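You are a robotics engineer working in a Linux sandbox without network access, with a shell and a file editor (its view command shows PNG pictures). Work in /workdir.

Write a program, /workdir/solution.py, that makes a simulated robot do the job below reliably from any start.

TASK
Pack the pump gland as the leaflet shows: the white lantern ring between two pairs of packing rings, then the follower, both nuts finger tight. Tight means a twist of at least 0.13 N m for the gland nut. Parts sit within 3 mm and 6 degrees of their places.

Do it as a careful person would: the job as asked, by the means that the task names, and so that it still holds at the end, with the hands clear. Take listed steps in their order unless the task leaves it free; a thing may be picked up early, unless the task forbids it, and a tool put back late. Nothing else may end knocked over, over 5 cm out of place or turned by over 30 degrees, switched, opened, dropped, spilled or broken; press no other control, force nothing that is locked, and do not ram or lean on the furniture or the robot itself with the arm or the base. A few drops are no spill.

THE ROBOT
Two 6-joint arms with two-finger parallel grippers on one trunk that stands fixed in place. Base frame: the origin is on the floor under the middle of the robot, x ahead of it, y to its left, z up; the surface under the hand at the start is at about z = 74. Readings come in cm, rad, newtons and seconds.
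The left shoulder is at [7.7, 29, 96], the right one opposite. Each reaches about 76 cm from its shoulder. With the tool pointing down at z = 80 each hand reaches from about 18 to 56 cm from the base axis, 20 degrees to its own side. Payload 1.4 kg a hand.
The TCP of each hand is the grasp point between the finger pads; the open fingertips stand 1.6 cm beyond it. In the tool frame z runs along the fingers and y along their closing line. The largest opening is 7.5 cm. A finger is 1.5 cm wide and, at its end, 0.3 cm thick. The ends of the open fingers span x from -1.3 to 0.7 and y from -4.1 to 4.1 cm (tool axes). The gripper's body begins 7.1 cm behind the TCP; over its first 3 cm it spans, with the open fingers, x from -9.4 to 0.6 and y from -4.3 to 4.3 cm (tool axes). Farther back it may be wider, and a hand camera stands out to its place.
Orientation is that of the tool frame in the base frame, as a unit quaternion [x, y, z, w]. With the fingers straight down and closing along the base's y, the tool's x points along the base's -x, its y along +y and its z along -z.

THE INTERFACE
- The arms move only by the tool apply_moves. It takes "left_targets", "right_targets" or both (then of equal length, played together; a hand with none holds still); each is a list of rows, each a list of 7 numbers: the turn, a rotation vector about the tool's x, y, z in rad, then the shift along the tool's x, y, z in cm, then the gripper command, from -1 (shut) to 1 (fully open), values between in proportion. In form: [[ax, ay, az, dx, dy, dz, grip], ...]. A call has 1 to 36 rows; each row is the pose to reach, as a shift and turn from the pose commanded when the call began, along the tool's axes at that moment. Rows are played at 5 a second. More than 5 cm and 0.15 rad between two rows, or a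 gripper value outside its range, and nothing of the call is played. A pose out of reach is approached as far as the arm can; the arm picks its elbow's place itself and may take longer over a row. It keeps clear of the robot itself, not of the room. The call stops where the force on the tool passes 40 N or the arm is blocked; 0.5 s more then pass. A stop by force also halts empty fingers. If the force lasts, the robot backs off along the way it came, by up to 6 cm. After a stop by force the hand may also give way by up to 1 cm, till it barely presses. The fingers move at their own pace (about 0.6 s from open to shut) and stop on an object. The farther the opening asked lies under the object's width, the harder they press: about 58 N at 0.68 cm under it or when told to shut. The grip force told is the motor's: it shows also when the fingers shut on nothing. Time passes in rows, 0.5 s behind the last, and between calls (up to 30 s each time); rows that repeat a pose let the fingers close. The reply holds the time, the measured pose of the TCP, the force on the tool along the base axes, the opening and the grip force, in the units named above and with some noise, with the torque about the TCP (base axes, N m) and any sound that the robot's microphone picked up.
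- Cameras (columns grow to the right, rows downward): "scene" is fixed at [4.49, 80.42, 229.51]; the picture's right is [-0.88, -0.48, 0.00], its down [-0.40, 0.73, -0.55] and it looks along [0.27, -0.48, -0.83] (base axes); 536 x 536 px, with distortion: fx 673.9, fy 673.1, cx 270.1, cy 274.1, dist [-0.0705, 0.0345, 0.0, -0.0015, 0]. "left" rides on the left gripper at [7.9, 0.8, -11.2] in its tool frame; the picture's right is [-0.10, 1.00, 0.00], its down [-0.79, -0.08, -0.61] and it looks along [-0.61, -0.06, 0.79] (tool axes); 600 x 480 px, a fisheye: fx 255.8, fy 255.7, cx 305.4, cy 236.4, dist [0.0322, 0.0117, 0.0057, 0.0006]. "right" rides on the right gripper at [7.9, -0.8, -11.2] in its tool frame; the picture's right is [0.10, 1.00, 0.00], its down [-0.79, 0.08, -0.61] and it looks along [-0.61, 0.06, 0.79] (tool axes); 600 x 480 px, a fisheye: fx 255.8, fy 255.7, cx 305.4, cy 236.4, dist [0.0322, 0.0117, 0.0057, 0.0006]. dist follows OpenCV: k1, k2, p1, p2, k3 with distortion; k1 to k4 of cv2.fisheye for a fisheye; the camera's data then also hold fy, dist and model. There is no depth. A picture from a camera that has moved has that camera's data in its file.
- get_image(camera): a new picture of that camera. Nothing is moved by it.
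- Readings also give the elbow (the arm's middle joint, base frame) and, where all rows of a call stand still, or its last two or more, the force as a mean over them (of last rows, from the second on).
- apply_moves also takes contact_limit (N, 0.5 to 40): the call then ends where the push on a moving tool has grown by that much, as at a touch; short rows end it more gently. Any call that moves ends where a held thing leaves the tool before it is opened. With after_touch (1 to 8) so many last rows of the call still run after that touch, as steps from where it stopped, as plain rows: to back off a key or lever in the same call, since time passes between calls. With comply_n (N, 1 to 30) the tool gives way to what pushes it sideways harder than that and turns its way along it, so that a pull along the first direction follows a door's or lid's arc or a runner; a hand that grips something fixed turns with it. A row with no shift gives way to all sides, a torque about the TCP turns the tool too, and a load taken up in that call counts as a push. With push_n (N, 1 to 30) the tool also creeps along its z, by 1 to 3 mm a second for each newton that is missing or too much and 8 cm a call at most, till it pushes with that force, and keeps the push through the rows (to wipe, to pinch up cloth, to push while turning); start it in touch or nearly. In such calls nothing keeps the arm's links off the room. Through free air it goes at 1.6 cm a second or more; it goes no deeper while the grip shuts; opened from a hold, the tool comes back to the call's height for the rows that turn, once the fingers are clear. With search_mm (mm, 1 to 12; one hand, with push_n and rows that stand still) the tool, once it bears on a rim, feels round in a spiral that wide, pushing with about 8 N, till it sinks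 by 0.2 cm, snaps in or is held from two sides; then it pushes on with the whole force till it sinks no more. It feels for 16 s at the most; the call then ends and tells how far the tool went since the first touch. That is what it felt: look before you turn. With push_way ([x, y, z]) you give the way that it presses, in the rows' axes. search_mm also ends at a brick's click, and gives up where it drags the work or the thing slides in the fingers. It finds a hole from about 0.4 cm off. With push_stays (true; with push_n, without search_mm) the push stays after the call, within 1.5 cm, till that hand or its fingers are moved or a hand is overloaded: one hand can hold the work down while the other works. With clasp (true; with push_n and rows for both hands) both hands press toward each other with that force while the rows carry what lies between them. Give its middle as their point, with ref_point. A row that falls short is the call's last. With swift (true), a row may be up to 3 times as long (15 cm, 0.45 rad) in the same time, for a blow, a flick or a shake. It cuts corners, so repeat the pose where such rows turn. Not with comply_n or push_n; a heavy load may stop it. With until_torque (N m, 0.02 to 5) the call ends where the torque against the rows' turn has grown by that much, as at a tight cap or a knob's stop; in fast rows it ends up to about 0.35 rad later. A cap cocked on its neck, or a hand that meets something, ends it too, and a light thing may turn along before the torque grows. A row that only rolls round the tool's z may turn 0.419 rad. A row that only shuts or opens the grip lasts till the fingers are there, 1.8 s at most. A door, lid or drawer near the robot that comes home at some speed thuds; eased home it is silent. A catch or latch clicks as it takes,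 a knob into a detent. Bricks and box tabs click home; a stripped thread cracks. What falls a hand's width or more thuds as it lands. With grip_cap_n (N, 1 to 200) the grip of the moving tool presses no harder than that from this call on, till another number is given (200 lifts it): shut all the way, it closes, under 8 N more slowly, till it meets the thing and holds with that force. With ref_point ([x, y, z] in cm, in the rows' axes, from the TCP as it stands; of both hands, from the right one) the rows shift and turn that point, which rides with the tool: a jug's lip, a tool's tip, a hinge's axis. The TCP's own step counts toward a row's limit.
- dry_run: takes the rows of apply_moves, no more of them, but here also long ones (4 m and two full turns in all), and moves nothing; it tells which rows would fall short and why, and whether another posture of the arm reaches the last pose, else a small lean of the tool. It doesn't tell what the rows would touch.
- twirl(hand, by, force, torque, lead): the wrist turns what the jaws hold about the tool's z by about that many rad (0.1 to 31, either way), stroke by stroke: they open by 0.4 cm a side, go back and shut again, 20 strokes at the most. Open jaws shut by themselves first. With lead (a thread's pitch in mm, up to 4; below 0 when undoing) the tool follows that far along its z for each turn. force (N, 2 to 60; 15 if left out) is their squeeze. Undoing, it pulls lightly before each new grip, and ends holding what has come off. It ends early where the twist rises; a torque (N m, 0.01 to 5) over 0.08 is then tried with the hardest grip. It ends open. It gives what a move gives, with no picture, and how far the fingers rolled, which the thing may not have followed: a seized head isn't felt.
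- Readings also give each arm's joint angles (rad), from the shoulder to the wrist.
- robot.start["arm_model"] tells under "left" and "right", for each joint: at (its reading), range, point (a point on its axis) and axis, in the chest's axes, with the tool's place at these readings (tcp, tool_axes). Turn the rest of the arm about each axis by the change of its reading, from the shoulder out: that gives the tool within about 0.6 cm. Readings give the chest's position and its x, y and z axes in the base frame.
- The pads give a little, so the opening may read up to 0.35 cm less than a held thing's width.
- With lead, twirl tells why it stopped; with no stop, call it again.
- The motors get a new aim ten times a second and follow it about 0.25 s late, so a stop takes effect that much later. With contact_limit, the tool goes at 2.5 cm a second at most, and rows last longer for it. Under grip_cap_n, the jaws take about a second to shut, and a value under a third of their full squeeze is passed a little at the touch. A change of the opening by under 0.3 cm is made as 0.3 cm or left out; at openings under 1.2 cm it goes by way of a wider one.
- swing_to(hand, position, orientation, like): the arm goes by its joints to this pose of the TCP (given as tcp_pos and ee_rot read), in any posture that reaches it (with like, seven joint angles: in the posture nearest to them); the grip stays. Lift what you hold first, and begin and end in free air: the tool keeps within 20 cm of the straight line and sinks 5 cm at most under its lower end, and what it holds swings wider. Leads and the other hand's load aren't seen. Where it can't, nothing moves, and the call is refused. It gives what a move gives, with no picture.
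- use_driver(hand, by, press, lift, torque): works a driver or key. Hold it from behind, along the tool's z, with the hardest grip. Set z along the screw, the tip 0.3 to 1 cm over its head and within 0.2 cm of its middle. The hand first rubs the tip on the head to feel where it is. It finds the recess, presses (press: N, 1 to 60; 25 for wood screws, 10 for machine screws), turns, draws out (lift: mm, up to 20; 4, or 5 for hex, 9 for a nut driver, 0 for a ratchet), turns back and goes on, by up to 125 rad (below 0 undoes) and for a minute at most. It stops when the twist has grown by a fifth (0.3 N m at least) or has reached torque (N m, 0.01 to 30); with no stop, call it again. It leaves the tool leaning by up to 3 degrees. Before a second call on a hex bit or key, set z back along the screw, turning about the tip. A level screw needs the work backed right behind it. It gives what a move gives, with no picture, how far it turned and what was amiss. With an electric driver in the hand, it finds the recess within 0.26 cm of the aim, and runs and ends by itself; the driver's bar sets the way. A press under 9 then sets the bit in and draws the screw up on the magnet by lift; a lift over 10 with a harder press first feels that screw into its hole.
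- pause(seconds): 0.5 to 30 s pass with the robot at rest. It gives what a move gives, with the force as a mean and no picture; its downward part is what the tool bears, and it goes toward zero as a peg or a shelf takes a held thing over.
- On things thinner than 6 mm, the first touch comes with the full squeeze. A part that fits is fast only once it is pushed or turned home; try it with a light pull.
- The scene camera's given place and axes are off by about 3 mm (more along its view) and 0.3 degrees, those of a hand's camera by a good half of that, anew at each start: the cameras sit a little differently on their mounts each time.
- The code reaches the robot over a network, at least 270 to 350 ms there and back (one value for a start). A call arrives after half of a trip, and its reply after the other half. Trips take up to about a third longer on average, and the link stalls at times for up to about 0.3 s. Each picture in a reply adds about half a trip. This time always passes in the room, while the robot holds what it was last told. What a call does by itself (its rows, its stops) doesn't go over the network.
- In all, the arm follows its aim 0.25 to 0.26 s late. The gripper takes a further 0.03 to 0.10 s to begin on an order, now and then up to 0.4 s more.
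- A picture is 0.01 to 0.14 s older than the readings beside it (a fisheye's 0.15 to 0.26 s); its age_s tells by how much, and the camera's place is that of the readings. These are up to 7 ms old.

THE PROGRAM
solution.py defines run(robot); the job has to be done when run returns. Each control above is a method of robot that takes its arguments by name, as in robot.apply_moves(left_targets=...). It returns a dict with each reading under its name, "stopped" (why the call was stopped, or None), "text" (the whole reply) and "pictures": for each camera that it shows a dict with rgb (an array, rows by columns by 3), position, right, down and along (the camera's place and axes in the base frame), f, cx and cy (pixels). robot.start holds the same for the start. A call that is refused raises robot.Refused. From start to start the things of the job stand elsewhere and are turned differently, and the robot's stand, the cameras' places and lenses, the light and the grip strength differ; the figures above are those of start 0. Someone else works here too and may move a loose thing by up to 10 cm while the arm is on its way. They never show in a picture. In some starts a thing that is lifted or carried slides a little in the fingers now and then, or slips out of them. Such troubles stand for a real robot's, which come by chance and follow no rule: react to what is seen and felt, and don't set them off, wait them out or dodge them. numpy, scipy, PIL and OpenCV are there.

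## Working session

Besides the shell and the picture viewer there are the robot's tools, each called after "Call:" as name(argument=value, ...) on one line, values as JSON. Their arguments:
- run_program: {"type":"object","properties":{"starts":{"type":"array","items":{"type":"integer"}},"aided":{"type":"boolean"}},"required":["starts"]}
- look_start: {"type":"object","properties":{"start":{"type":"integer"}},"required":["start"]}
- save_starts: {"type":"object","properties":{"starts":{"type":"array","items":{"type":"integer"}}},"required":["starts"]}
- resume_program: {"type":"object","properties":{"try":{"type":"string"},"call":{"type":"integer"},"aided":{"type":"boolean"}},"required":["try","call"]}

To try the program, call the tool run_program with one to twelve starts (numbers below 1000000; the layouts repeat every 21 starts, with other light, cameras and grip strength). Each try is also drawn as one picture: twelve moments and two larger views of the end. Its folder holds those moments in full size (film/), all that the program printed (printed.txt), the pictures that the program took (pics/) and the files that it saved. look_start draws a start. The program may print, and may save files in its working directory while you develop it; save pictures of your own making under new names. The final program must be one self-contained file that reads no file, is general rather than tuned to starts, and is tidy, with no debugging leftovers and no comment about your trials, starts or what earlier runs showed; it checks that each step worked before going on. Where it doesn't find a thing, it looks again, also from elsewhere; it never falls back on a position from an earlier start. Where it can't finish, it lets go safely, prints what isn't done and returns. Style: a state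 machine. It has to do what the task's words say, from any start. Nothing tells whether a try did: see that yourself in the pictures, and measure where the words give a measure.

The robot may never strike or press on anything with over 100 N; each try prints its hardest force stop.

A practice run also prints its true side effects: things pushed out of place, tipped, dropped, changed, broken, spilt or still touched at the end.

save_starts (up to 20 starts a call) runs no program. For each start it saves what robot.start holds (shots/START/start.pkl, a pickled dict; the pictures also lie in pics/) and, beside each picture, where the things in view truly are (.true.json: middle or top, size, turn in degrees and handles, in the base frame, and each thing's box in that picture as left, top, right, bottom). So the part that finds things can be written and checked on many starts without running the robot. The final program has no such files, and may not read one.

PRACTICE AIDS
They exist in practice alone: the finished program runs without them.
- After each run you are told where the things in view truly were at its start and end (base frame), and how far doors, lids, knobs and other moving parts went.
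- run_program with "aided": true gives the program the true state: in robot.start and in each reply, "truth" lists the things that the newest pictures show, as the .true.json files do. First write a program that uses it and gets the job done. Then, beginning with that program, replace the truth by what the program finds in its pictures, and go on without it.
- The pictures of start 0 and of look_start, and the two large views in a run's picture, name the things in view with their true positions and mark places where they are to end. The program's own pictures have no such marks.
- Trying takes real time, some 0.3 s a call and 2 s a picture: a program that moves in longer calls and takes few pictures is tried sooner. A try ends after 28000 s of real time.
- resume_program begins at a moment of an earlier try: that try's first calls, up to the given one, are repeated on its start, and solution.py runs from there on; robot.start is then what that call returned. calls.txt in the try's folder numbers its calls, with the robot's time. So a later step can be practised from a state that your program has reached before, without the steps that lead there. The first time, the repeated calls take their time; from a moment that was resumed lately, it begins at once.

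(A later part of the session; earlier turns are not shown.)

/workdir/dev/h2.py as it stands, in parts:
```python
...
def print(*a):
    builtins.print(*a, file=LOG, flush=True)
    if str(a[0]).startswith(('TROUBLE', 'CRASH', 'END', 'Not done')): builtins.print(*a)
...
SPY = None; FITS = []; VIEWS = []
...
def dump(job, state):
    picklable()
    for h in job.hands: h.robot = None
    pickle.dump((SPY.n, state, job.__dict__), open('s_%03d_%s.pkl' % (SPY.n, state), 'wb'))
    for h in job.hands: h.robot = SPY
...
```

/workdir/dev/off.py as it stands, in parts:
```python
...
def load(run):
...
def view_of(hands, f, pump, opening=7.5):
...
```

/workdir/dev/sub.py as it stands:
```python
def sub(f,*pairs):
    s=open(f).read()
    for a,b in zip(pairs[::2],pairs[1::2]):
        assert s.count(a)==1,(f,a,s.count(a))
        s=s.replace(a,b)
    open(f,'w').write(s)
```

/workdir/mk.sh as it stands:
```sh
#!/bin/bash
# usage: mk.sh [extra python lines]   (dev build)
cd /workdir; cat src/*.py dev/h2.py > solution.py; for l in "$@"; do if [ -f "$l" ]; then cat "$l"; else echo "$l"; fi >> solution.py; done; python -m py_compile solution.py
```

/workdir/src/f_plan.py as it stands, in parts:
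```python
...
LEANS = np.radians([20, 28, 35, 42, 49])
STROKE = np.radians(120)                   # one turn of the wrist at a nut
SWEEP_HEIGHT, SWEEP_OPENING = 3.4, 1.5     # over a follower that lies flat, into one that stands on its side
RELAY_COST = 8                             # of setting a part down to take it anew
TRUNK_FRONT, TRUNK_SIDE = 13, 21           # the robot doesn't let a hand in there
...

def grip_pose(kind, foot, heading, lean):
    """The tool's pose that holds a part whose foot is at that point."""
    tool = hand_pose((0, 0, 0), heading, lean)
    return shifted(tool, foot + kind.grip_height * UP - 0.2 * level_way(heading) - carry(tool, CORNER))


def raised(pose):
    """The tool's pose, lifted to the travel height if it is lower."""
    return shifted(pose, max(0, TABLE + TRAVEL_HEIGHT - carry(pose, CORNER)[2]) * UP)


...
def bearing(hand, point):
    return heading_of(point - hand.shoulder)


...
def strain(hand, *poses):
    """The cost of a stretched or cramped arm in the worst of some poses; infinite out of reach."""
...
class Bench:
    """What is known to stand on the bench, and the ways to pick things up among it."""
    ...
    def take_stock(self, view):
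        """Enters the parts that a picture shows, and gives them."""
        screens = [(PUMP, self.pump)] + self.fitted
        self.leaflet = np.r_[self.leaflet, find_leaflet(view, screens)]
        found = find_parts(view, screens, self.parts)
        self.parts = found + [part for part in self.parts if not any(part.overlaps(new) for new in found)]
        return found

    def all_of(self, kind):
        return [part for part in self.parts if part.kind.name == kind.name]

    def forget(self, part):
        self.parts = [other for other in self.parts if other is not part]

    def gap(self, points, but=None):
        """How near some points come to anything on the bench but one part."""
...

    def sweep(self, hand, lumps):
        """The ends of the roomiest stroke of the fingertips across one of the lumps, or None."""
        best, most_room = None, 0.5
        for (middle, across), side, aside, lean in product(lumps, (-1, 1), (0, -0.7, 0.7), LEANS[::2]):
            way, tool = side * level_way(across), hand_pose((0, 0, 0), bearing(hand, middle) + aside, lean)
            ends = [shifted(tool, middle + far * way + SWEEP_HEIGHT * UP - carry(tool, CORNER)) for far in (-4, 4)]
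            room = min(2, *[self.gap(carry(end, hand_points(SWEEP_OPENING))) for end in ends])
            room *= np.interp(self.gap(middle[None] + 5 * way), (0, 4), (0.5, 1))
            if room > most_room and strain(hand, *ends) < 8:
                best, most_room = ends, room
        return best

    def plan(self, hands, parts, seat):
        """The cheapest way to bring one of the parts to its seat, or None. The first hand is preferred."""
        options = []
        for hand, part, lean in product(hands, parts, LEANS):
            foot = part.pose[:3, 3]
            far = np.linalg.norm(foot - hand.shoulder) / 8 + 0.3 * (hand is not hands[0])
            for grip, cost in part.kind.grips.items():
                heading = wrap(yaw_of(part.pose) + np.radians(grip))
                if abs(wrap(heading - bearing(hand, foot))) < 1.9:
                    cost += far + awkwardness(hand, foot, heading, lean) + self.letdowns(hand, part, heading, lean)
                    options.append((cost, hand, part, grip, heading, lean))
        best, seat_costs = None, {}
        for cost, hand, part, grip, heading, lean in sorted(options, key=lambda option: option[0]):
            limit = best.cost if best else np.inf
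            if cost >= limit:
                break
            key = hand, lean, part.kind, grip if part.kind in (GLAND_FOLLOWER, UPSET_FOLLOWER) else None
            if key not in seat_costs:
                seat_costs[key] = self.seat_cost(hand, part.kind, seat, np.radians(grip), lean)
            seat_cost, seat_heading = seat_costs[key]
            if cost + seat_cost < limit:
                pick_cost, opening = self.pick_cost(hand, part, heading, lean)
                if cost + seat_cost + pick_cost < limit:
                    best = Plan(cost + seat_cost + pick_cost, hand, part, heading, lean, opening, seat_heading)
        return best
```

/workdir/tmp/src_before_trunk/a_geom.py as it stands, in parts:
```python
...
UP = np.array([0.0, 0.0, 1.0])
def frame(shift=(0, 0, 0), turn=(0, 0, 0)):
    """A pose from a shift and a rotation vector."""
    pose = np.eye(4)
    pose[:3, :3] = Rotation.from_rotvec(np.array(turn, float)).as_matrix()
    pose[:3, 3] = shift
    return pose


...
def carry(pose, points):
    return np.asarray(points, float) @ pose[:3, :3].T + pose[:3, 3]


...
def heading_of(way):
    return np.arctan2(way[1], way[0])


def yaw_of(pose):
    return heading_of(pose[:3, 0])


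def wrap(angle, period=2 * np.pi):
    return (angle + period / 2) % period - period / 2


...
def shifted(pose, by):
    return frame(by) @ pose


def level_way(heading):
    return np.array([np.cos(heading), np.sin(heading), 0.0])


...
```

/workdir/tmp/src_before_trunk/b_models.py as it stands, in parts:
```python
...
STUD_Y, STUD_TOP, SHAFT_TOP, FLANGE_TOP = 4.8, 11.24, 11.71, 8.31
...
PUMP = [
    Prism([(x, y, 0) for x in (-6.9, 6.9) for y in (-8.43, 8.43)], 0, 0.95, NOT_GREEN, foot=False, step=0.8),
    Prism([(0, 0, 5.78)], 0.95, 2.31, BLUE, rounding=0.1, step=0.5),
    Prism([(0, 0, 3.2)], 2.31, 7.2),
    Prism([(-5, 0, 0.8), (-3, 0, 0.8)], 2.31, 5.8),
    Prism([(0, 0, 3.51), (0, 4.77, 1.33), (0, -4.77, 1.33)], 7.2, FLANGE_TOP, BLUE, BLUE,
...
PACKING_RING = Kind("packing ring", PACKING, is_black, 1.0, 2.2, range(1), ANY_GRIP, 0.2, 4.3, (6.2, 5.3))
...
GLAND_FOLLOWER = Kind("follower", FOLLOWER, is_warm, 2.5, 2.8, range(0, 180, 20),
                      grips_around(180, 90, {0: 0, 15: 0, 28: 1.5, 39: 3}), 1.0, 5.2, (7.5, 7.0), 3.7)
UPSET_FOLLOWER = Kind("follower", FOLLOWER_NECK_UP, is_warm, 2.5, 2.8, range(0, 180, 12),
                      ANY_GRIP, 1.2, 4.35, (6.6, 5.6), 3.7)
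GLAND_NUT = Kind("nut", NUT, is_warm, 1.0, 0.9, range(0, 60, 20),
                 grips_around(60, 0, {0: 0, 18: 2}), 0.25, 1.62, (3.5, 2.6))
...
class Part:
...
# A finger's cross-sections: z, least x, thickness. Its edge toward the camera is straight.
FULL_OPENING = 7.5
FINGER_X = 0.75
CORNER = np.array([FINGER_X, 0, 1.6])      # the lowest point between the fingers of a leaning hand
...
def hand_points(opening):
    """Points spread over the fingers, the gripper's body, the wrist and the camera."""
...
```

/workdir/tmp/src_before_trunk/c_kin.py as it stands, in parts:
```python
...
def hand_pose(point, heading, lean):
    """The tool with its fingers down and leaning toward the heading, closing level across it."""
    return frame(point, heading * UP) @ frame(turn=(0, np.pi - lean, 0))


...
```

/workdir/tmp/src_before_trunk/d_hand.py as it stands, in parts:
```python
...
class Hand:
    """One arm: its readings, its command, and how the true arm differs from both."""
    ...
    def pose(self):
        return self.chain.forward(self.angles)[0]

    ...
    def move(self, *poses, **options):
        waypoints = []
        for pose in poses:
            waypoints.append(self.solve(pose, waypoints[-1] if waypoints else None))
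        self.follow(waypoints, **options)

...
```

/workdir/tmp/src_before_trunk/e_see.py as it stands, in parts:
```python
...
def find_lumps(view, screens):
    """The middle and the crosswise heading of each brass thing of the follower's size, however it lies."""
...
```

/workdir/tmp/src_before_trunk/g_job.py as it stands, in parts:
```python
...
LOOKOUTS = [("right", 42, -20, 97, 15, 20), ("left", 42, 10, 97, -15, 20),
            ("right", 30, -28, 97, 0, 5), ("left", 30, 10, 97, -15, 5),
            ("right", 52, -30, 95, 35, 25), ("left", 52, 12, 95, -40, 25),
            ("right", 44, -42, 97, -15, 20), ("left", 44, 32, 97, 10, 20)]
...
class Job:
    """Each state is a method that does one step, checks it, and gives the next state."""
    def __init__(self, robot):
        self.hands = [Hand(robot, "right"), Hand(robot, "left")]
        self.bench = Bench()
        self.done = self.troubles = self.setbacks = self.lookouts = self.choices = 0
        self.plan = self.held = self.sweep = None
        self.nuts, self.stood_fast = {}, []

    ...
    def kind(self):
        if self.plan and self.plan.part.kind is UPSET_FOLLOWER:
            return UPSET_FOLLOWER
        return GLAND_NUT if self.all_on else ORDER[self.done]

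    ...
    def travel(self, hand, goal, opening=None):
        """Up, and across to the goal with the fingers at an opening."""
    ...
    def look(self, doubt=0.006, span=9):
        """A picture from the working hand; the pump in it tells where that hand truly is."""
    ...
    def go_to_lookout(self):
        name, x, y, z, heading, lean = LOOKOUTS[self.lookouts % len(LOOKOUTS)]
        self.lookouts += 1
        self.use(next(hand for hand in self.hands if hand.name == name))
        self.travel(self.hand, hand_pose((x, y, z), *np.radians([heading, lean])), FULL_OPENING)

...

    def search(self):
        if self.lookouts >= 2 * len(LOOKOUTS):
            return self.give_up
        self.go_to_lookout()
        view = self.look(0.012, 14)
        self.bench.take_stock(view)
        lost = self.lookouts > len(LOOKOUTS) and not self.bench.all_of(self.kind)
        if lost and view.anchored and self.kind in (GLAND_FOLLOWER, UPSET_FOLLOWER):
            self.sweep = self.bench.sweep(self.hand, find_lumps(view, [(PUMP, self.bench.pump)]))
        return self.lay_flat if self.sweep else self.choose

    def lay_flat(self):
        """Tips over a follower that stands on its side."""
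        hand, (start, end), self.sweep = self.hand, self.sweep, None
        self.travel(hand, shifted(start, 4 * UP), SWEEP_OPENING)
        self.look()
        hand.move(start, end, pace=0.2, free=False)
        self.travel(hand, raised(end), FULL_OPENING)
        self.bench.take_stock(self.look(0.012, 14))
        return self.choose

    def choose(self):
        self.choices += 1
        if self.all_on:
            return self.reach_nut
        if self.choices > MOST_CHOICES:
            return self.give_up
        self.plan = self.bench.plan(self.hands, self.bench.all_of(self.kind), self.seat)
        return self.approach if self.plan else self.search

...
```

View /workdir/runs/035_start314/film.png

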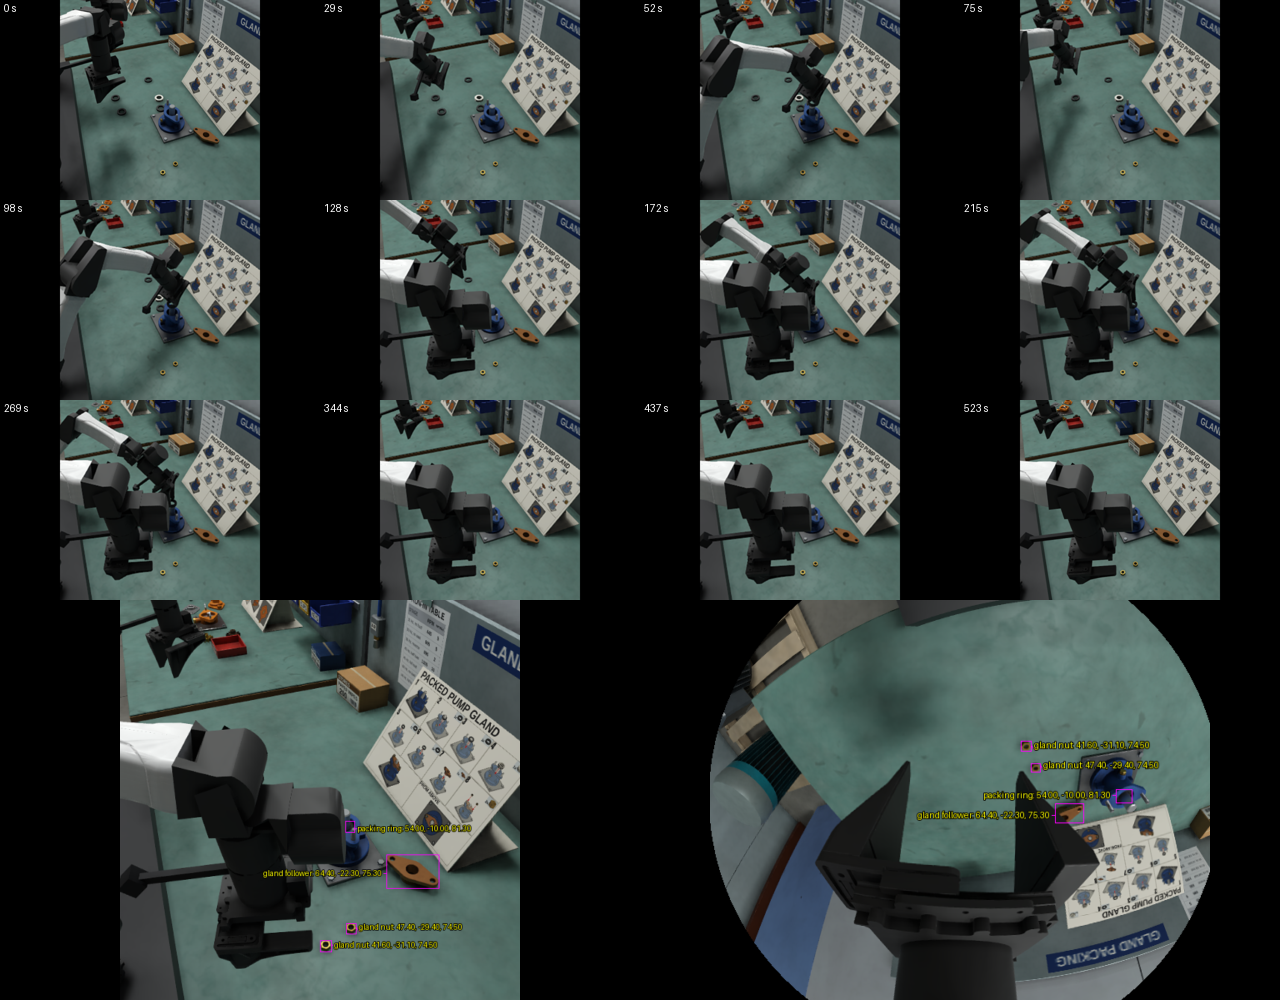

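```bash
cd /workdir && cat dev/seq.py && python dev/seq.py 035_start314 | tail -30 | cut -c1-1500; tail -5 runs/035_start314/calls.txt | cut -c1-200; cat dev/h2.py
```

```text
import sys
for run in sys.argv[1:]:
    rows=[l.split() for l in open(f'runs/{run}/calls.txt')]
    code={'apply_moves':'m','get_image':'P','swing_to':'S'}
    print(run, ''.join(' [%s]'%r[0] if code.get(r[3])=='S' else code.get(r[3],'?') for r in rows))
035_start314 mmPm [5]mPm [9]mPmmPmPmmmPmPmmPmmmPmPmP [34]mPmmPmmPmPmPmPmmPmmPmmmPmPmP [63]mPmm [68]mPmmPmPmmmPmPmmPmPmmmPmmPmPmP [98]mPmmPmmPmPmmmPmPmmPmPmmmPmmmPmmmPmmmPmPmP [140]mPmmPmmPmPmmmPmPmmPmPmmmPmmmPmPmP [174]mPmm [179]mPmPm [185]mPm [189]mPmPm [195]mPm [199]mPmPm [205]mPm [209]mPm [213]mPm [217]mPmPmPm [225]mPm [229]mPmPm [235]mPm [239]mPmPm [245]mPm [249]mPmPm [255]mP [258]mm
256 515.3 s apply_moves
257 515.6 s get_image
258 518.5 s swing_to
259 519.5 s apply_moves
260 522.6 s apply_moves


# ---- dev harness
import pickle, time, os, sys, types, traceback
np.set_printoptions(precision=2, suppress=True, linewidth=200)
D = np.radians
import builtins
LOG = open('dev.txt', 'w')
def print(*a):
    builtins.print(*a, file=LOG, flush=True)
    if str(a[0]).startswith(('TROUBLE', 'CRASH', 'END', 'Not done')): builtins.print(*a)
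class Spy:
    def __init__(s, robot, n=0):
        s.robot = robot; s.start = robot.start; s.log = []; s.n = n; s.t = 0; s.truth = []
        s.keep(robot.start)
    def keep(s, rep):
        s.t = rep.get('t', s.t)
        if rep.get('truth') and rep.get('pictures'): s.truth = rep['truth']
    def __getattr__(s, name):
        f = getattr(s.robot, name)
        if not callable(f) or name == 'Refused': return f
        def call(**kw):
            rep = f(**kw); s.n += 1; s.keep(rep)
            s.log.append((s.n, name, kw, {k: v for k, v in rep.items() if k != 'pictures'}))
            if name != 'get_image':
                h = kw.get('hand') or ('left' if 'left_targets' in kw else 'right')
                extra = [l for l in rep['text'].split('\n') if not l.startswith(('t:', 'left_', 'right_', 'chest', 'truth')) and 'allow a turn' not in l]
                print('   #%d t%.0f %s rows %d F' % (s.n, s.t, h[0], len(kw.get(h + '_targets', []))), rep[h + '_force'], 'T', rep[h + '_wrist_torque'], 'w', rep[h + '_gripper_width'], rep[h + '_grasp_force'], ('STOPPED %s' % rep['stopped']) if rep.get('stopped') else '', ' '.join(extra)[:300])
            return rep
        return call
def picklable():
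    m = sys.modules.setdefault('devsol', types.ModuleType('devsol'))
    for k, c in list(globals().items()):
        if isinstance(c, (type, types.FunctionType)) and c.__module__ in ('<run_path>', 'devsol', '__main__', 'solution'): c.__module__ = 'devsol'; setattr(m, k, c)
KINDS = {k.name: k for k in ORDER}
Kind.__reduce__ = lambda k: (kind_named, (k.name,))
def kind_named(n): return KINDS[n]
SPY = None; FITS = []; VIEWS = []
_fit_thing = fit_thing
def fit_thing(view, shape, guess, doubt, span=0, screens=()):
    f = _fit_thing(view, shape, guess, doubt, span, screens)
    if not hasattr(view, 'fits'): view.fits = []
    view.fits.append((shape, inverse(view.eye) @ f.pose, [(o, inverse(view.eye) @ p) for o, p in screens], f, view.blocked, guess, doubt))
    if shape is FREE_SHAFT: print('      MOUTH %.2f/%d' % (f.share, f.count), [(t['name'][0], t['centre'][2]) for t in view.truth if 'ring' in t['name'] and t['centre'][2] > 75])
    return f
def show(view):
    fits = getattr(view, 'fits', [])
    fits = [f for f in fits if f[3].share > .6 or f is fits[0] or f is fits[-1]][:14]
    a, b, c, d = (170, 40, 430, 260); sc = 3
    im = cv2.resize((255 * (view.rgb[b:d, a:c, ::-1] / 255) ** .75).astype(np.uint8), None, fx=sc, fy=sc, interpolation=cv2.INTER_CUBIC)
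    keep = view.blocked
    for f in fits:
        view.blocked = f[4]
        for u in visible_edges(view, f[0], f[1], f[2])[1]:
            cv2.circle(im, tuple(np.rint((u - (a, b) + .5) * sc * 16 - 8).astype(int)), 14, (0, 255, 255) if f[0] is PUMP else (0, 0, 255), -1, cv2.LINE_AA, 4)
    view.blocked = keep
    cv2.imwrite('o_%03d_%s.jpg' % (view.n, view.state), im, [cv2.IMWRITE_JPEG_QUALITY, 85])
def flush():
    while VIEWS:
        v = VIEWS.pop()
        show(v)
        pickle.dump(dict(picture=v.picture, eye=v.eye, blocked=np.packbits(v.first_blocked), truth=v.truth, state=v.state, extra=v.extra, fits=[([k for k, g in globals().items() if g is f[0] and k.isupper()], f[1], f[3].share, f[3].count, f[5], f[6]) for f in getattr(v, 'fits', [])]), open('v_%03d.pkl' % v.n, 'wb'))
_view_init = View.__init__
def view_init(self, picture): _view_init(self, picture); self.picture = picture
View.__init__ = view_init
_picture = Hand.picture
def picture(self):
    flush(); v = _picture(self); v.n = SPY.n; v.state = SPY.state; v.truth = SPY.truth; v.first_blocked = v.blocked.copy()
    v.extra = dict(hand=self.name, mount=self.mount, opening=self.opening, angles=self.angles, pump=SPY.job.bench.pump, held=SPY.job.held, done=SPY.job.done); VIEWS.append(v); return v
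Hand.picture = picture
_follow = Hand.follow
def follow(self, waypoints, *a, **k):
    at = self.angles; m = self.motors
    try: return _follow(self, waypoints, *a, **k)
    finally:
        i = lambda x: np.rint(1000 * x).astype(int).tolist()
        print('      want', i(waypoints[-1] - at), 'miss', i(waypoints[-1] - self.angles), 'trail', i(self.command - self.motors), 'lag', i(self.lag))
Hand.follow = follow
_look = Job.look
def look(self, *a, **k):
    before = self.hand.offset; v = _look(self, *a, **k); f = max((x[3] for x in v.fits), key=lambda f: f.share); h = self.hand
    print('   @%d pump %.2f/%d%s' % (v.n, f.share, f.count, (' 2:%.2f/%.2f' % (v.fits[0][3].share, v.fits[1][3].share) if len(v.fits) > 1 else '') + ' NOANCHOR' * (not v.anchored)), 'jump', h.pose[:3, 3] - h.chain.forward(h.angles - h.offset + before)[0][:3, 3], 'off', (1000 * h.offset).round().astype(int), 'corner', carry(inverse(self.bench.pump) @ h.pose, CORNER))
    return v
Job.look = look
_see = Job.see_part
def see(self, view, *a, **k):
    try: return _see(self, view, *a, **k)
    finally:
        f = view.fits[-1][3]; P = inverse(self.bench.pump) @ f.pose; H = inverse(self.hand.pose) @ f.pose
        T = [t for t in view.truth if t['name'].split()[-1 if 'gland' in t['name'] else 0] in self.kind.name and 'centre' in t]
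        t = min(T, key=lambda t: np.linalg.norm(np.array(t['centre']) - f.pose[:3, 3]), default=None)
        print('      part %.2f/%d' % (f.share, f.count), P[:3, 3], 'tilt', np.degrees(P[:2, 2]).round(1), 'yaw %.1f' % np.degrees(yaw_of(P)), 'inhand', H[:3, 3], 'TRUE' if t else '', *([t['centre'], t['yaw'], t['tilt']] if t else []))
Job.see_part = see
_see_nut = Job.see_nut
def see_nut(self, *a):
    f = _see_nut(self, *a); T = [t for t in SPY.truth if 'nut' in t['name'] and 'centre' in t]
    t = min(T, key=lambda t: np.linalg.norm(np.array(t['centre']) - f.pose[:3, 3]), default=None)
    print('      nut %.2f/%d z %.2f reckoned %.2f yaw %.0f reckoned %.0f drag %.2f' % (f.share, f.count, f.pose[2, 3] - TABLE, self.nut.pose[2, 3] - TABLE, np.degrees(yaw_of(f.pose)) % 60, np.degrees(yaw_of(self.nut.pose)) % 60, self.nut.drag), *(['TRUE', t['centre'], t['yaw'] % 60] if t else []))
    return f
Job.see_nut = see_nut
def dump(job, state):
    picklable()
    for h in job.hands: h.robot = None
    pickle.dump((SPY.n, state, job.__dict__), open('s_%03d_%s.pkl' % (SPY.n, state), 'wb'))
    for h in job.hands: h.robot = SPY
RESUME = PATCH = FRESH = None; STOP_AT = None; STOP_ON_TROUBLE = False
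def run(robot):
    global SPY
    if RESUME:
        picklable(); job = Job.__new__(Job); n, name, job.__dict__ = pickle.load(open(RESUME, 'rb')); SPY = Spy(robot, n)
        for h in job.hands: h.robot = SPY
        if PATCH: name = PATCH(job) or name
        state = getattr(job, name)
    elif FRESH:
        SPY = Spy(robot, FRESH[2]); SPY.start = pickle.load(open('/workdir/shots/%d/start.pkl' % FRESH[0], 'rb')); job = Job(SPY); job.done = FRESH[1]
        for h in job.hands:
            h.calibrate(View(SPY.start['pictures'][h.name])); h.note(robot.start); h.asked = None; h.rest()
        state = job.locate_pump
    else:
        SPY = Spy(robot); job = Job(SPY); state = job.begin
    SPY.job = job
    try:
        while state:
            SPY.state = state.__name__; dump(job, SPY.state); p = job.plan
            print('== %s done %d call %d t %.0f' % (SPY.state, job.done, SPY.n, SPY.t), *(['%s %s cost %.1f at' % (p.hand.name, p.part.kind.name, p.cost), p.part.pose[:3, 3], 'head %.0f lean %.0f open %.1f seat %.0f' % (np.degrees(p.heading), np.degrees(p.lean), p.opening, np.degrees(p.seat_heading or np.nan))] if SPY.state == 'descend' else []))
            if STOP_AT and STOP_AT(job, SPY.state): break
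            try: state = state()
            except (Trouble, robot.Refused) as trouble:
                print('TROUBLE', SPY.state, job.done, SPY.n, trouble)
                state = None if STOP_ON_TROUBLE else job.recover
    except Exception: print('CRASH', traceback.format_exc())
    finally:
        flush(); pickle.dump(SPY.log, open('log.pkl', 'wb')); print('END done', job.done, 't', SPY.t, 'pump', job.bench.pump if job.bench.pump is None else (job.bench.pump[:2, 3], np.degrees(yaw_of(job.bench.pump)).round(1)))
```

Call:
save_starts(starts=[314])

```text
shots/314: start.pkl, pics/000_scene.true.json, pics/000_right.true.json, pics/000_left.true.json
```

```bash
cd /workdir && cat > /tmp/r314.py <<'EOF'
exec(open('/workdir/dev/off.py').read())
hands,shots=load('035_start314')
pump=frame((54,-10,74))
b=Bench(); b.pump=pump
for n in (3,7,11,176,181,183,187,191,193,197,201,203,207,211,215):
    if n not in shots: print('no',n); continue
    h,v,fit=view_of(hands,shots[n],pump)
    found=b.take_stock(v)
    print(n,h.name,'%.2f'%fit.share,[(p.kind.name+('U' if p.kind is UPSET_FOLLOWER else ''),p.pose[:3,3].round(1).tolist(),round(np.degrees(yaw_of(p.pose)))) for p in found if p.kind.name=='follower'], 'leaf minx', b.leaflet[:,0].min() if len(b.leaflet) else None)
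pickle.dump((b.leaflet,[(p.kind.name,p.pose) for p in b.parts]),open('/tmp/b314.pkl','wb'))
print(cv2.convexHull(np.float32(b.leaflet))[:,0].round(1).tolist())
seat=pump@frame(SHAFT_TOP*UP)
H=[hands['right'],hands['left']]
parts=b.all_of(GLAND_FOLLOWER)
print(b.plan(H,parts,seat))
part=parts[0]
for hand in H[:1]:
  for grip in sorted(part.kind.grips):
    heading=wrap(yaw_of(part.pose)+np.radians(grip))
    if abs(wrap(heading-bearing(hand,part.pose[:3,3])))>1.9: continue
    row=[]
    for lean in LEANS:
        tool=grip_pose(part.kind,part.pose[:3,3],heading,lean)
        s=strain(hand,tool,shifted(tool,3*UP))
        pts=carry(tool,hand_points(7.0))
        b2=Bench(); b2.pump=pump
        g=b.gap(pts,part); g2=b2.gap(pts)
        row.append('s%.1f g%.1f p%.1f'%(s,g,g2))
    print(hand.name,grip,round(np.degrees(heading)),' | '.join(row))
EOF
python /tmp/r314.py
```

```text
3 right 0.85 [('follower', [64.5, -22.3, 73.9], 31)] leaf minx 72.80000305175781
7 left 0.75 [] leaf minx 72.80000305175781
11 right 0.96 [] leaf minx 72.80000305175781
176 left 0.70 [] leaf minx 72.80000305175781
181 right 0.80 [('follower', [64.6, -22.2, 73.9], 31)] leaf minx 72.5999984741211
183 right 0.83 [('follower', [64.5, -22.2, 73.9], 31)] leaf minx 72.5999984741211
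187 left 0.86 [('follower', [64.6, -22.2, 73.9], 31)] leaf minx 72.19999694824219
191 right 0.80 [('follower', [64.5, -22.2, 74.0], 32)] leaf minx 72.19999694824219
193 right 0.81 [('follower', [64.5, -22.3, 73.9], 31)] leaf minx 72.19999694824219
197 left 0.91 [] leaf minx 72.19999694824219
201 right 0.87 [('follower', [64.5, -22.3, 73.9], 31)] leaf minx 72.19999694824219
203 right 0.84 [('follower', [64.5, -22.3, 73.8], 30)] leaf minx 72.19999694824219
207 left 0.81 [] leaf minx 72.19999694824219
211 right 0.85 [('follower', [64.4, -22.3, 73.9], 31)] leaf minx 72.19999694824219
215 left 0.76 [('followerU', [66.0, -25.1, 74.0], 23)] leaf minx 72.19999694824219
[[79.80000305175781, 28.200000762939453], [79.4000015258789, 28.200000762939453], [75.80000305175781, 23.399999618530273], [74.19999694824219, 21.200000762939453], [73.19999694824219, 19.799999237060547], [72.80000305175781, 19.200000762939453], [72.5999984741211, 18.799999237060547], [72.19999694824219, 12.800000190734863], [72.19999694824219, 12.0], [72.5999984741211, -25.399999618530273], [72.80000305175781, -25.799999237060547], [74.4000015258789, -27.600000381469727], [74.5999984741211, -27.799999237060547], [75.19999694824219, -28.399999618530273], [79.19999694824219, -32.400001525878906], [79.4000015258789, -32.599998474121094], [79.80000305175781, -32.599998474121094]]
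Plan(cost=np.float64(16.295668526474152), hand=<__main__.Hand object at 0x7f28a2500d70>, part=Part(kind=Kind(name='follower', shape=[<__main__.Prism object at 0x7f289781be30>, <__main__.Prism object at 0x7f289781bf20>], colour=<function is_warm at 0x7f2890fd80e0>, height=2.5, radius=2.8, trial_yaws=range(0, 180, 12), grips={0: 0, 15: 0, 30: 0, 45: 0, 60: 0, 75: 0, 90: 0, 105: 0, 120: 0, 135: 0, 150: 0, 165: 0, 180: 0, 195: 0, 210: 0, 225: 0, 240: 0, 255: 0, 270: 0, 285: 0, 300: 0, 315: 0, 330: 0, 345: 0}, grip_height=1.2, width=4.35, openings=(6.6, 5.6), weight=3.7), pose=array([[  0.92,  -0.4 ,  -0.  ,  65.96],
       [  0.4 ,   0.92,   0.  , -25.05],
       [ -0.  ,  -0.  ,   1.  ,  73.98],
       [  0.  ,   0.  ,   0.  ,   1.  ]])), heading=np.float64(0.1481610947767713), lean=np.float64(0.7330382858376184), opening=6.6, seat_heading=None)
right 0 23 sinf g2.2 p3.6 | s9.8 g3.6 p3.6 | s1.1 g3.5 p3.5 | s0.0 g3.5 p3.5 | s0.0 g3.2 p3.5
right 15 38 sinf g1.1 p3.9 | sinf g2.6 p3.9 | s2.9 g4.0 p4.1 | s0.3 g4.1 p4.1 | s0.0 g4.2 p4.2
right 30 53 sinf g1.1 p3.9 | sinf g2.3 p4.1 | sinf g3.5 p4.2 | s3.1 g4.2 p4.3 | s0.7 g4.3 p4.5
right 45 68 sinf g2.0 p3.8 | sinf g2.8 p4.1 | sinf g3.5 p4.3 | sinf g3.7 p4.7 | sinf g3.7 p5.1
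right 60 83 sinf g3.2 p4.1 | sinf g3.3 p4.6 | sinf g3.4 p5.0 | sinf g3.4 p5.4 | sinf g3.4 p5.8
right 75 98 sinf g3.2 p4.7 | sinf g3.2 p5.3 | sinf g3.2 p5.8 | sinf g3.2 p6.3 | sinf g3.2 pinf
right 90 113 sinf g2.9 p5.3 | sinf g2.5 p6.0 | sinf g2.3 p6.6 | sinf g2.2 pinf | sinf g2.1 pinf
right 240 -97 sinf g2.8 p4.5 | sinf g2.6 p4.1 | sinf g2.4 p3.7 | sinf g2.1 p3.3 | sinf g1.8 p3.0
right 255 -82 sinf g3.2 p4.5 | sinf g3.2 p4.0 | sinf g3.2 p3.2 | sinf g1.9 p1.9 | sinf g1.1 p1.1
right 270 -67 sinf g2.9 p2.9 | sinf g1.6 p1.6 | sinf g0.4 p0.4 | sinf g-0.1 p-0.1 | sinf g-0.4 p-0.4
right 285 -52 sinf g1.7 p1.7 | sinf g0.5 p0.5 | sinf g-0.2 p-0.2 | s10.3 g-1.8 p-1.8 | s3.4 g-1.7 p-1.7
right 300 -37 sinf g1.0 p2.1 | sinf g1.0 p1.0 | s5.3 g-0.2 p-0.2 | s1.1 g-1.9 p-1.9 | s0.0 g-1.9 p-1.9
right 315 -22 sinf g1.1 p2.6 | sinf g1.6 p1.6 | s1.7 g1.6 p1.6 | s0.0 g1.6 p1.6 | s0.0 g1.1 p1.1
right 330 -7 sinf g2.1 p4.4 | s7.6 g3.8 p3.9 | s0.7 g3.5 p3.5 | s0.0 g2.8 p2.8 | s0.0 g2.7 p2.7
right 345 8 sinf g3.3 p3.8 | s6.8 g3.5 p3.5 | s0.6 g3.3 p3.3 | s0.0 g3.1 p3.1 | s0.0 g2.9 p2.9
```

```bash
cd /workdir && sed -i 's/,211,215)/,211)/; s/^print(b.plan(H,parts,seat))/print(b.plan(H,parts,seat) is None)/; s/^    print(n,h.name/    if 0: print(n,h.name/; s/for hand in H\[:1\]/for hand in H/' /tmp/r314.py && python /tmp/r314.py | tail -n +2; cat dev/around.py | head -20
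```

```text
False
right 51 82 sinf g2.0 p2.0 | sinf g2.2 p2.2 | sinf g2.5 p2.5 | sinf g2.7 p2.7 | sinf g2.9 p2.9
right 62 93 sinf g2.4 p2.4 | sinf g2.7 p2.7 | sinf g3.1 p3.1 | sinf g3.4 p3.4 | sinf g3.5 p3.5
right 75 106 sinf g2.5 p2.5 | sinf g3.4 p3.4 | sinf g3.6 p3.8 | sinf g3.3 p4.2 | sinf g3.1 p4.3
right 231 -98 sinf g2.3 p2.3 | sinf g2.1 p2.1 | sinf g2.0 p2.0 | sinf g1.8 p1.8 | sinf g1.6 p1.6
right 242 -87 sinf g2.9 p2.9 | sinf g2.6 p2.6 | sinf g2.4 p2.4 | sinf g1.8 p1.8 | sinf g0.8 p0.8
right 255 -74 sinf g1.4 p1.4 | sinf g1.0 p1.0 | sinf g0.8 p0.8 | sinf g0.8 p0.8 | sinf g-0.6 p-0.6
right 270 -59 sinf g0.3 p0.3 | sinf g-1.2 p-1.2 | sinf g-1.7 p-1.7 | sinf g-2.4 p-2.4 | sinf g-3.2 p-3.2
right 285 -44 sinf g0.2 p0.2 | sinf g-1.4 p-1.4 | s6.4 g-2.0 p-2.0 | s1.9 g-2.4 p-2.4 | s0.4 g-2.9 p-2.9
right 298 -31 sinf g0.3 p0.3 | s10.3 g-1.5 p-1.5 | s1.7 g-1.8 p-1.8 | s0.1 g-1.7 p-1.7 | s0.0 g-2.0 p-2.0
right 309 -20 sinf g0.3 p0.3 | s5.1 g0.0 p0.0 | s0.6 g-0.0 p-0.0 | s0.0 g0.1 p0.1 | s0.0 g-0.0 p-0.0
left 231 -98 sinf g2.3 p2.3 | sinf g2.1 p2.1 | sinf g2.0 p2.0 | sinf g1.8 p1.8 | sinf g1.6 p1.6
left 242 -87 sinf g2.9 p2.9 | sinf g2.6 p2.6 | sinf g2.4 p2.4 | sinf g1.8 p1.8 | sinf g0.8 p0.8
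left 255 -74 sinf g1.4 p1.4 | sinf g1.0 p1.0 | sinf g0.8 p0.8 | sinf g0.8 p0.8 | sinf g-0.6 p-0.6
left 270 -59 sinf g0.3 p0.3 | sinf g-1.2 p-1.2 | sinf g-1.7 p-1.7 | sinf g-2.4 p-2.4 | sinf g-3.2 p-3.2
left 285 -44 sinf g0.2 p0.2 | sinf g-1.4 p-1.4 | sinf g-2.0 p-2.0 | sinf g-2.4 p-2.4 | sinf g-2.9 p-2.9
left 298 -31 sinf g0.3 p0.3 | sinf g-1.5 p-1.5 | sinf g-1.8 p-1.8 | sinf g-1.7 p-1.7 | sinf g-2.0 p-2.0
left 309 -20 sinf g0.3 p0.3 | sinf g0.0 p0.0 | sinf g-0.0 p-0.0 | sinf g0.1 p0.1 | sinf g-0.0 p-0.0
import cv2, glob, numpy as np, sys
def pics(run, call, before=2, after=2):
    rows=[l.split() for l in open(f'runs/{run}/calls.txt')]
    shots=[int(r[0]) for r in rows if r[3]=='get_image']
    files=[f for f in sorted(glob.glob(f'runs/{run}/pics/*.png'), key=lambda f:int(f.split('/')[-1].split('_')[0])) if '/000_' not in f]
    assert len(files)==len(shots), (len(files), len(shots))
    i=np.searchsorted(shots, call); out=[]
    for k in range(i-before, i+after):
        im=cv2.imread(files[k])[0:300,140:460].copy(); cv2.putText(im,f'{run[-3:]} call {shots[k]}',(4,16),0,0.55,(0,255,255),1); out.append(im)
    return np.hstack(out)
a=sys.argv[1:]
cv2.imwrite('tmp/around.png', np.vstack([pics(a[i], int(a[i+1])) for i in range(0,len(a),2)]))
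```

```bash
cd /workdir && cat > dev/noplan.py <<'EOF'
exec(open('/workdir/dev/off.py').read())
import time, multiprocessing as mp
start=pickle.load(open('/workdir/shots/314/start.pkl','rb')); rob=types.SimpleNamespace(start=start)
H=[Hand(rob,n) for n in('right','left')]
leaf=pickle.load(open('/tmp/b314.pkl','rb'))[0]
def trial(a):
    kind,seed=a; kind={'f':GLAND_FOLLOWER,'p':PACKING_RING,'n':GLAND_NUT}[kind]
    r=np.random.default_rng(seed)
    b=Bench(); b.pump=frame((54,-10,74)); b.leaflet=leaf
    while True:
        x=r.uniform(48,69) if kind is GLAND_FOLLOWER else r.uniform(30,69)
        y=r.uniform(-8,32) if kind is PACKING_RING else r.uniform(-46,-14)
        part=Part(kind,frame((x,y,74),np.radians(r.uniform(-60,60))*UP))
        if b.gap(carry(part.pose,np.vstack([p.corners for p in kind.shape]))*(1,1,0)+74*UP)>0.2: break
    b.parts=[part]; seat=b.pump@frame((0,STUD_Y,STUD_TOP) if kind is GLAND_NUT else SHAFT_TOP*UP)
    t=time.time(); p=b.plan(H,[part],seat)
    extra=EXTRA(b,part,seat) if p is None and 'EXTRA' in globals() else None
    return x,y,np.degrees(yaw_of(part.pose)),p.cost if p else np.inf,time.time()-t,extra
if __name__=='__main__':
    if len(sys.argv)>1: exec(open(sys.argv[1]).read())
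    with mp.Pool(4) as pool:
        for k in 'fpn':
            R=pool.map(trial,[(k,s) for s in range(300)])
            bad=[r for r in R if r[3]==np.inf]
            print(k,'no plan',len(bad),'of',len(R),'cost pct',np.percentile([r[3] for r in R if r[3]<np.inf],[50,90,99]),'max t %.1f'%max(r[4] for r in R))
            print('   ',[(round(r[0]),round(r[1]),round(r[2]),r[5]) for r in sorted(bad)])
EOF
nproc; OMP_NUM_THREADS=1 OPENBLAS_NUM_THREADS=1 timeout 560 python dev/noplan.py
```

```text
2
f no plan 11 of 300 cost pct [10.38 18.23 27.87] max t 1.8
    [(64, -19, 6, None), (66, -18, 32, None), (66, -23, 28, None), (66, -19, 37, None), (66, -15, 38, None), (68, -24, 24, None), (68, -21, 36, None), (68, -17, 23, None), (68, -21, 11, None), (69, -21, 16, None), (69, -23, 32, None)]
p no plan 2 of 300 cost pct [ 8.51 10.39 21.51] max t 1.1
    [(63, -6, -30, None), (68, -6, -45, None)]
n no plan 0 of 300 cost pct [ 8.59 11.03 15.91] max t 1.1
    []
```

```bash
cd /workdir && cat > /tmp/e.py <<'EOF'
exec(open('dev/sub.py').read())
s=open('src/f_plan.py').read()
old=s[s.index('    def sweep(self'):s.index('    def plan(self')]
sub('src/f_plan.py',
'''SWEEP_HEIGHT, SWEEP_OPENING = 3.4, 1.5     # over a follower that lies flat, into one that stands on its side
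''','''SWEEP_HEIGHT = 3.4                         # over a follower that lies flat, into one that stands on its side
DRAG_LENGTH = 8
''',
'''def grip_pose(kind, foot, heading, lean):
    """The tool's pose that holds a part whose foot is at that point."""
    tool = hand_pose((0, 0, 0), heading, lean)
    return shifted(tool, foot + kind.grip_height * UP - 0.2 * level_way(heading) - carry(tool, CORNER))
''','''def tip_pose(point, heading, lean):
    """The tool's pose with its fingertips down at a point."""
    tool = hand_pose((0, 0, 0), heading, lean)
    return shifted(tool, point - 0.2 * level_way(heading) - carry(tool, CORNER))


def grip_pose(kind, foot, heading, lean):
    """The tool's pose that holds a part whose foot is at that point."""
    return tip_pose(foot + kind.grip_height * UP, heading, lean)
''',
old,'''    def best_stroke(self, hand, strokes):
        """The tool's poses at the ends of the best of some strokes (merit, start, end) of the fingertips, or None."""
        best, most_merit = None, -np.inf
        for (merit, *points), aside, lean in product(strokes, (0, -0.7, 0.7), LEANS[::2]):
            ends = [tip_pose(point, bearing(hand, points[0]) + aside, lean) for point in points]
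            room = min(2, *[self.gap(carry(end, hand_points(SHUT))) for end in ends])
            if room > 0.5 and merit + room > most_merit:
                merit += room - 0.2 * strain(hand, *ends)
                best, most_merit = (ends, merit) if merit > most_merit else (best, most_merit)
        return best

    def sweeps(self, lumps):
        """Strokes across the lumps; the more room one has to fall, the better."""
        for (middle, across), side in product(lumps, (-1, 1)):
            way, top = side * level_way(across), middle + SWEEP_HEIGHT * UP
            yield np.clip(self.gap(middle[None] + 5 * way), 0, 4) / 4, top - 4 * way, top + 4 * way

    def drags(self, hand, part):
        """Strokes that draw a part by its bore; the nearer and the more in the open they end, the better."""
        foot, corners = part.pose[:3, 3], carry(part.pose, np.vstack([prism.corners for prism in part.kind.shape]))
        bore = foot + max(0.25, part.kind.height - 1) * UP
        for aside in np.radians(range(-90, 91, 15)):
            shift = -DRAG_LENGTH * level_way(bearing(hand, foot) + aside)
            gaps = [self.gap(corners + share * shift) for share in (0.25, 0.5, 0.75, 1)]
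            if min(gaps) > 0:
                yield min(gaps[-1], 5) + 4 * np.cos(aside), bore, bore + shift

''')
s=open('src/g_job.py').read()
old=s[s.index('    def search(self'):s.index('    def choose(self')]
sub('src/g_job.py', 'self.held = self.sweep = None','self.held = self.stroke = None', old,
'''    def search(self):
        """Looks from the next lookout for a part that can be taken, or else for one that a shove will set free."""
        if self.lookouts >= 2 * len(LOOKOUTS):
            return self.give_up
        self.go_to_lookout()
        bench, view, strokes = self.bench, self.look(0.012, 14), []
        found = [part for part in bench.take_stock(view) if part.kind.name == self.kind.name]
        if not view.anchored or self.kind is GLAND_NUT or bench.plan(self.hands, bench.all_of(self.kind), self.seat):
            return self.choose
        if found:
            bench.forget(found[0])
            strokes = bench.drags(self.hand, found[0])
        elif self.lookouts > len(LOOKOUTS) and self.kind in (GLAND_FOLLOWER, UPSET_FOLLOWER):
            strokes = bench.sweeps(find_lumps(view, [(PUMP, bench.pump)]))
        self.stroke = bench.best_stroke(self.hand, strokes)
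        return self.shove if self.stroke else self.choose

    def shove(self):
        """Draws a part out of a tight spot, or tips over a follower that stands on its side."""
        hand, (start, end) = self.hand, self.stroke
        self.travel(hand, shifted(start, 3 * UP), SHUT)
        self.look()
        hand.move(shifted(start, 1.5 * UP), start, end, pace=0.2, free=False)
        self.travel(hand, raised(end), FULL_OPENING)
        self.bench.take_stock(self.look(0.012, 14))
        return self.choose

''')
sub('src/b_models.py','FULL_OPENING = 7.5\n','SHUT, FULL_OPENING = 0.1, 7.5\n')
EOF
python /tmp/e.py && cat > /tmp/extra.py <<'EOF'
def EXTRA(b,part,seat):
    b.forget(part)
    for hand in H:
        t=time.time(); st=b.best_stroke(hand,b.drags(hand,part)); t=time.time()-t
        if st:
            sh=(st[1]-st[0])[:3,3]; new=Part(part.kind,shifted(part.pose,sh)); b.parts=[new]
            p=b.plan(H,[new],seat)
            return hand.name[0],round(np.degrees(heading_of(sh))),round(np.degrees(np.arccos(-st[0][2,2]))),'%.1f'%strain(hand,*st),p and round(p.cost),'%.1fs'%t
EOF
sed -i "s/for k in 'fpn'/for k in 'fp'/; s/mp.Pool(4)/mp.Pool(2)/" dev/noplan.py; OMP_NUM_THREADS=1 OPENBLAS_NUM_THREADS=1 timeout 560 python dev/noplan.py /tmp/extra.py; sed -n 170,178p runs/035_start314/calls.txt
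```

```text
f no plan 11 of 300 cost pct [10.38 18.23 27.87] max t 1.7
    [(64, -19, 6, ('r', -139, 49, '0.0', 10, '0.1s')), (66, -18, 32, ('r', -138, 49, '0.2', 19, '0.1s')), (66, -23, 28, ('r', -128, 49, '0.0', 17, '0.2s')), (66, -19, 37, ('r', -109, 49, '0.2', 18, '0.2s')), (66, -15, 38, ('r', -121, 49, '0.7', 19, '0.1s')), (68, -24, 24, ('r', -144, 49, '0.0', 17, '0.2s')), (68, -21, 36, ('r', -112, 49, '0.8', 18, '0.2s')), (68, -17, 23, ('r', -138, 49, '1.8', 18, '0.2s')), (68, -21, 11, ('r', -112, 49, '0.0', 25, '0.2s')), (69, -21, 16, ('r', -112, 49, '0.0', 21, '0.2s')), (69, -23, 32, ('r', -128, 49, '0.0', 18, '0.2s'))]
p no plan 2 of 300 cost pct [ 8.51 10.39 21.51] max t 0.7
    [(63, -6, -30, None), (68, -6, -45, None)]
170 286.8 s apply_moves
171 287.2 s get_image
172 289.3 s apply_moves
173 289.6 s get_image
174 290.9 s swing_to
175 292.3 s apply_moves
176 292.6 s get_image
177 295.1 s apply_moves
178 300.1 s apply_moves
```

```bash
cd /workdir && cat > dev/hook.py <<'EOF'
_shove = Job.shove
def shove(self):
    a, b = self.stroke
    T = lambda: [(t['name'][:9], t['centre'], t['yaw'], t['tilt']) for t in SPY.truth if self.kind.name.split()[0] in t['name'] and 'centre' in t and np.linalg.norm(np.array(t['centre'])[:2] - carry(a, CORNER)[:2]) < 11]
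    builtins.print('SHOVE', self.kind.name, self.hand.name, carry(a, CORNER), carry(b, CORNER), 'lean %.0f' % np.degrees(np.arccos(-a[2, 2])), T())
    s = _shove(self)
    builtins.print('   after', T(), [p.pose[:2, 3] for p in self.bench.all_of(self.kind)])
    self.shoved = getattr(self, 'shoved', set()) | {self.done}
    return s
Job.shove = shove
EOF
./mk.sh dev/hook.py 'FRESH=(314,5,175)' 'STOP_AT=lambda job,s: job.done==6'
```

```text
(no output)
```

Call:
resume_program(try="035_start314", call=175, aided=true)

```text
start 314: the program ran to its end; ended at 542 s after 109 calls; force stops 0; side effects: none; picture: runs/037_start314/film.png
truly, at the start (base frame, cm): packing ring middle [35.2, 6.0, 74.5], turned -78.0 degrees; packing ring middle [34.6, 17.0, 74.5], turned -60.0 degrees; lantern ring middle [55.1, 8.4, 74.7], turned -106.0 degrees; packing ring middle [53.4, 1.5, 74.5], turned -87.0 degrees; packing ring middle [55.2, 25.8, 74.5], turned -88.0 degrees; gland follower middle [64.4, -22.3, 75.3], turned -59.0 degrees; gland nut middle [47.4, -29.4, 74.5], turned -101.0 degrees; gland nut middle [41.6, -31.1, 74.5], turned -101.0 degrees
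truly, at the end (base frame, cm): packing ring middle [54.0, -10.0, 81.2], turned -68.0 degrees; gland follower middle [54.0, -10.0, 83.0], turned 90.0 degrees; gland nut middle [47.4, -29.4, 74.5], turned -101.0 degrees; gland nut middle [41.6, -31.1, 74.5], turned -101.0 degrees; leaflet middle [81.8, -3.2, 87.3], turned -90.0 degrees
SHOVE follower right [ 64.24 -22.75  75.4 ] [ 59.34 -29.08  75.4 ] lean 49 [('gland fol', [64.4, -22.3, 75.3], -59.0, 0)]
   after [('gland fol', [60.5, -27.4, 75.3], -57.0, 0)] []
END done 6 t 541.8 pump (array([ 53.97, -10.21]), np.float64(-0.4))
```

```bash
cd /workdir && grep -E '^(==|TROUBLE)' runs/037_start314/dev.txt | cut -c1-150; grep -A8 '== shove' runs/037_start314/dev.txt | cut -c1-200 | head -24; ls runs/037_start314/o_* | head -14
```

```text
== locate_pump done 5 call 177 t 294
== choose done 5 call 196 t 334
== search done 5 call 196 t 334
== choose done 5 call 198 t 341
== approach done 5 call 198 t 341
== choose done 5 call 200 t 348
== search done 5 call 200 t 348
== choose done 5 call 204 t 360
== search done 5 call 204 t 360
== choose done 5 call 208 t 370
== approach done 5 call 208 t 370
== choose done 5 call 210 t 376
== search done 5 call 210 t 376
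== choose done 5 call 214 t 388
== search done 5 call 214 t 388
== shove done 5 call 218 t 399
== choose done 5 call 224 t 418
== search done 5 call 224 t 418
== choose done 5 call 228 t 430
== approach done 5 call 228 t 430
== choose done 5 call 232 t 441
== search done 5 call 232 t 441
== choose done 5 call 234 t 448
== approach done 5 call 234 t 448
== descend done 5 call 236 t 454 right follower cost 15.9 at [ 60.38 -27.73  74.04] head -43 lean 42 open 7.5 seat nan
== grasp done 5 call 245 t 471
== set_down done 5 call 247 t 474
== choose done 5 call 253 t 488
== approach done 5 call 253 t 488
== descend done 5 call 256 t 494 right follower cost 6.1 at [ 38.13 -10.2   74.06] head 2 lean 35 open 7.5 seat 435
== grasp done 5 call 263 t 507
== align done 5 call 265 t 510
== thread_shaft done 5 call 273 t 524
== thread_studs done 5 call 275 t 529
== seat_follower done 5 call 279 t 534
== choose done 6 call 284 t 542
== shove done 5 call 218 t 399
   #219 t408 r rows 12 F [1.1, -1.2, 2.8] T [-0.08, 0.16, -0.08] w 0.0 33.9  
      want [32, 427, 24, -760, -339, -27] miss [1, 3, 1, -10, 2, 7] trail [10, 30, 18, -28, -19, -12] lag [[-8, -20, -28, -25, -19, -15], [10, 29, 17, 18, 17, 17]]
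   @220 pump 0.43/284 2:0.43/0.40 NOANCHOR jump [0. 0. 0.] off [  4   3 -12  23   9 -83] corner [ 10.29 -12.52   4.53]
   #221 t413 r rows 17 F [8.0, 1.0, -1.1] T [-0.02, 0.07, -0.07] w 0.0 33.8  
      want [-135, -79, 287, -132, -77, -130] miss [-9, -7, 12, 27, 29, 0] trail [-17, -25, 27, 3, 10, -14] lag [[-8, -20, -28, -25, -19, -15], [10, 29, 17, 18, 17, 17]]
   #222 t415 r rows 7 F [-0.1, -0.1, -4.4] T [-0.05, -0.11, -0.02] w 0.0 34.0  
      want [0, -230, -179, 409, 0, 0] miss [0, -22, 7, 2, 2, 0] trail [-3, -42, -20, 20, 2, -1] lag [[-8, -30, -23, -25, -19, -15], [10, 29, 17, 19, 17, 17]]
   #223 t418 r rows 8 F [8.0, -1.2, -0.5] T [0.08, -0.11, 0.0] w 7.5 0.1  
runs/037_start314/o_179_locate_pump.jpg
runs/037_start314/o_184_locate_pump.jpg
runs/037_start314/o_188_locate_pump.jpg
runs/037_start314/o_192_locate_pump.jpg
runs/037_start314/o_196_locate_pump.jpg
runs/037_start314/o_198_search.jpg
runs/037_start314/o_200_approach.jpg
runs/037_start314/o_204_search.jpg
runs/037_start314/o_208_search.jpg
runs/037_start314/o_210_approach.jpg
runs/037_start314/o_214_search.jpg
runs/037_start314/o_218_search.jpg
runs/037_start314/o_220_shove.jpg
runs/037_start314/o_224_shove.jpg
```

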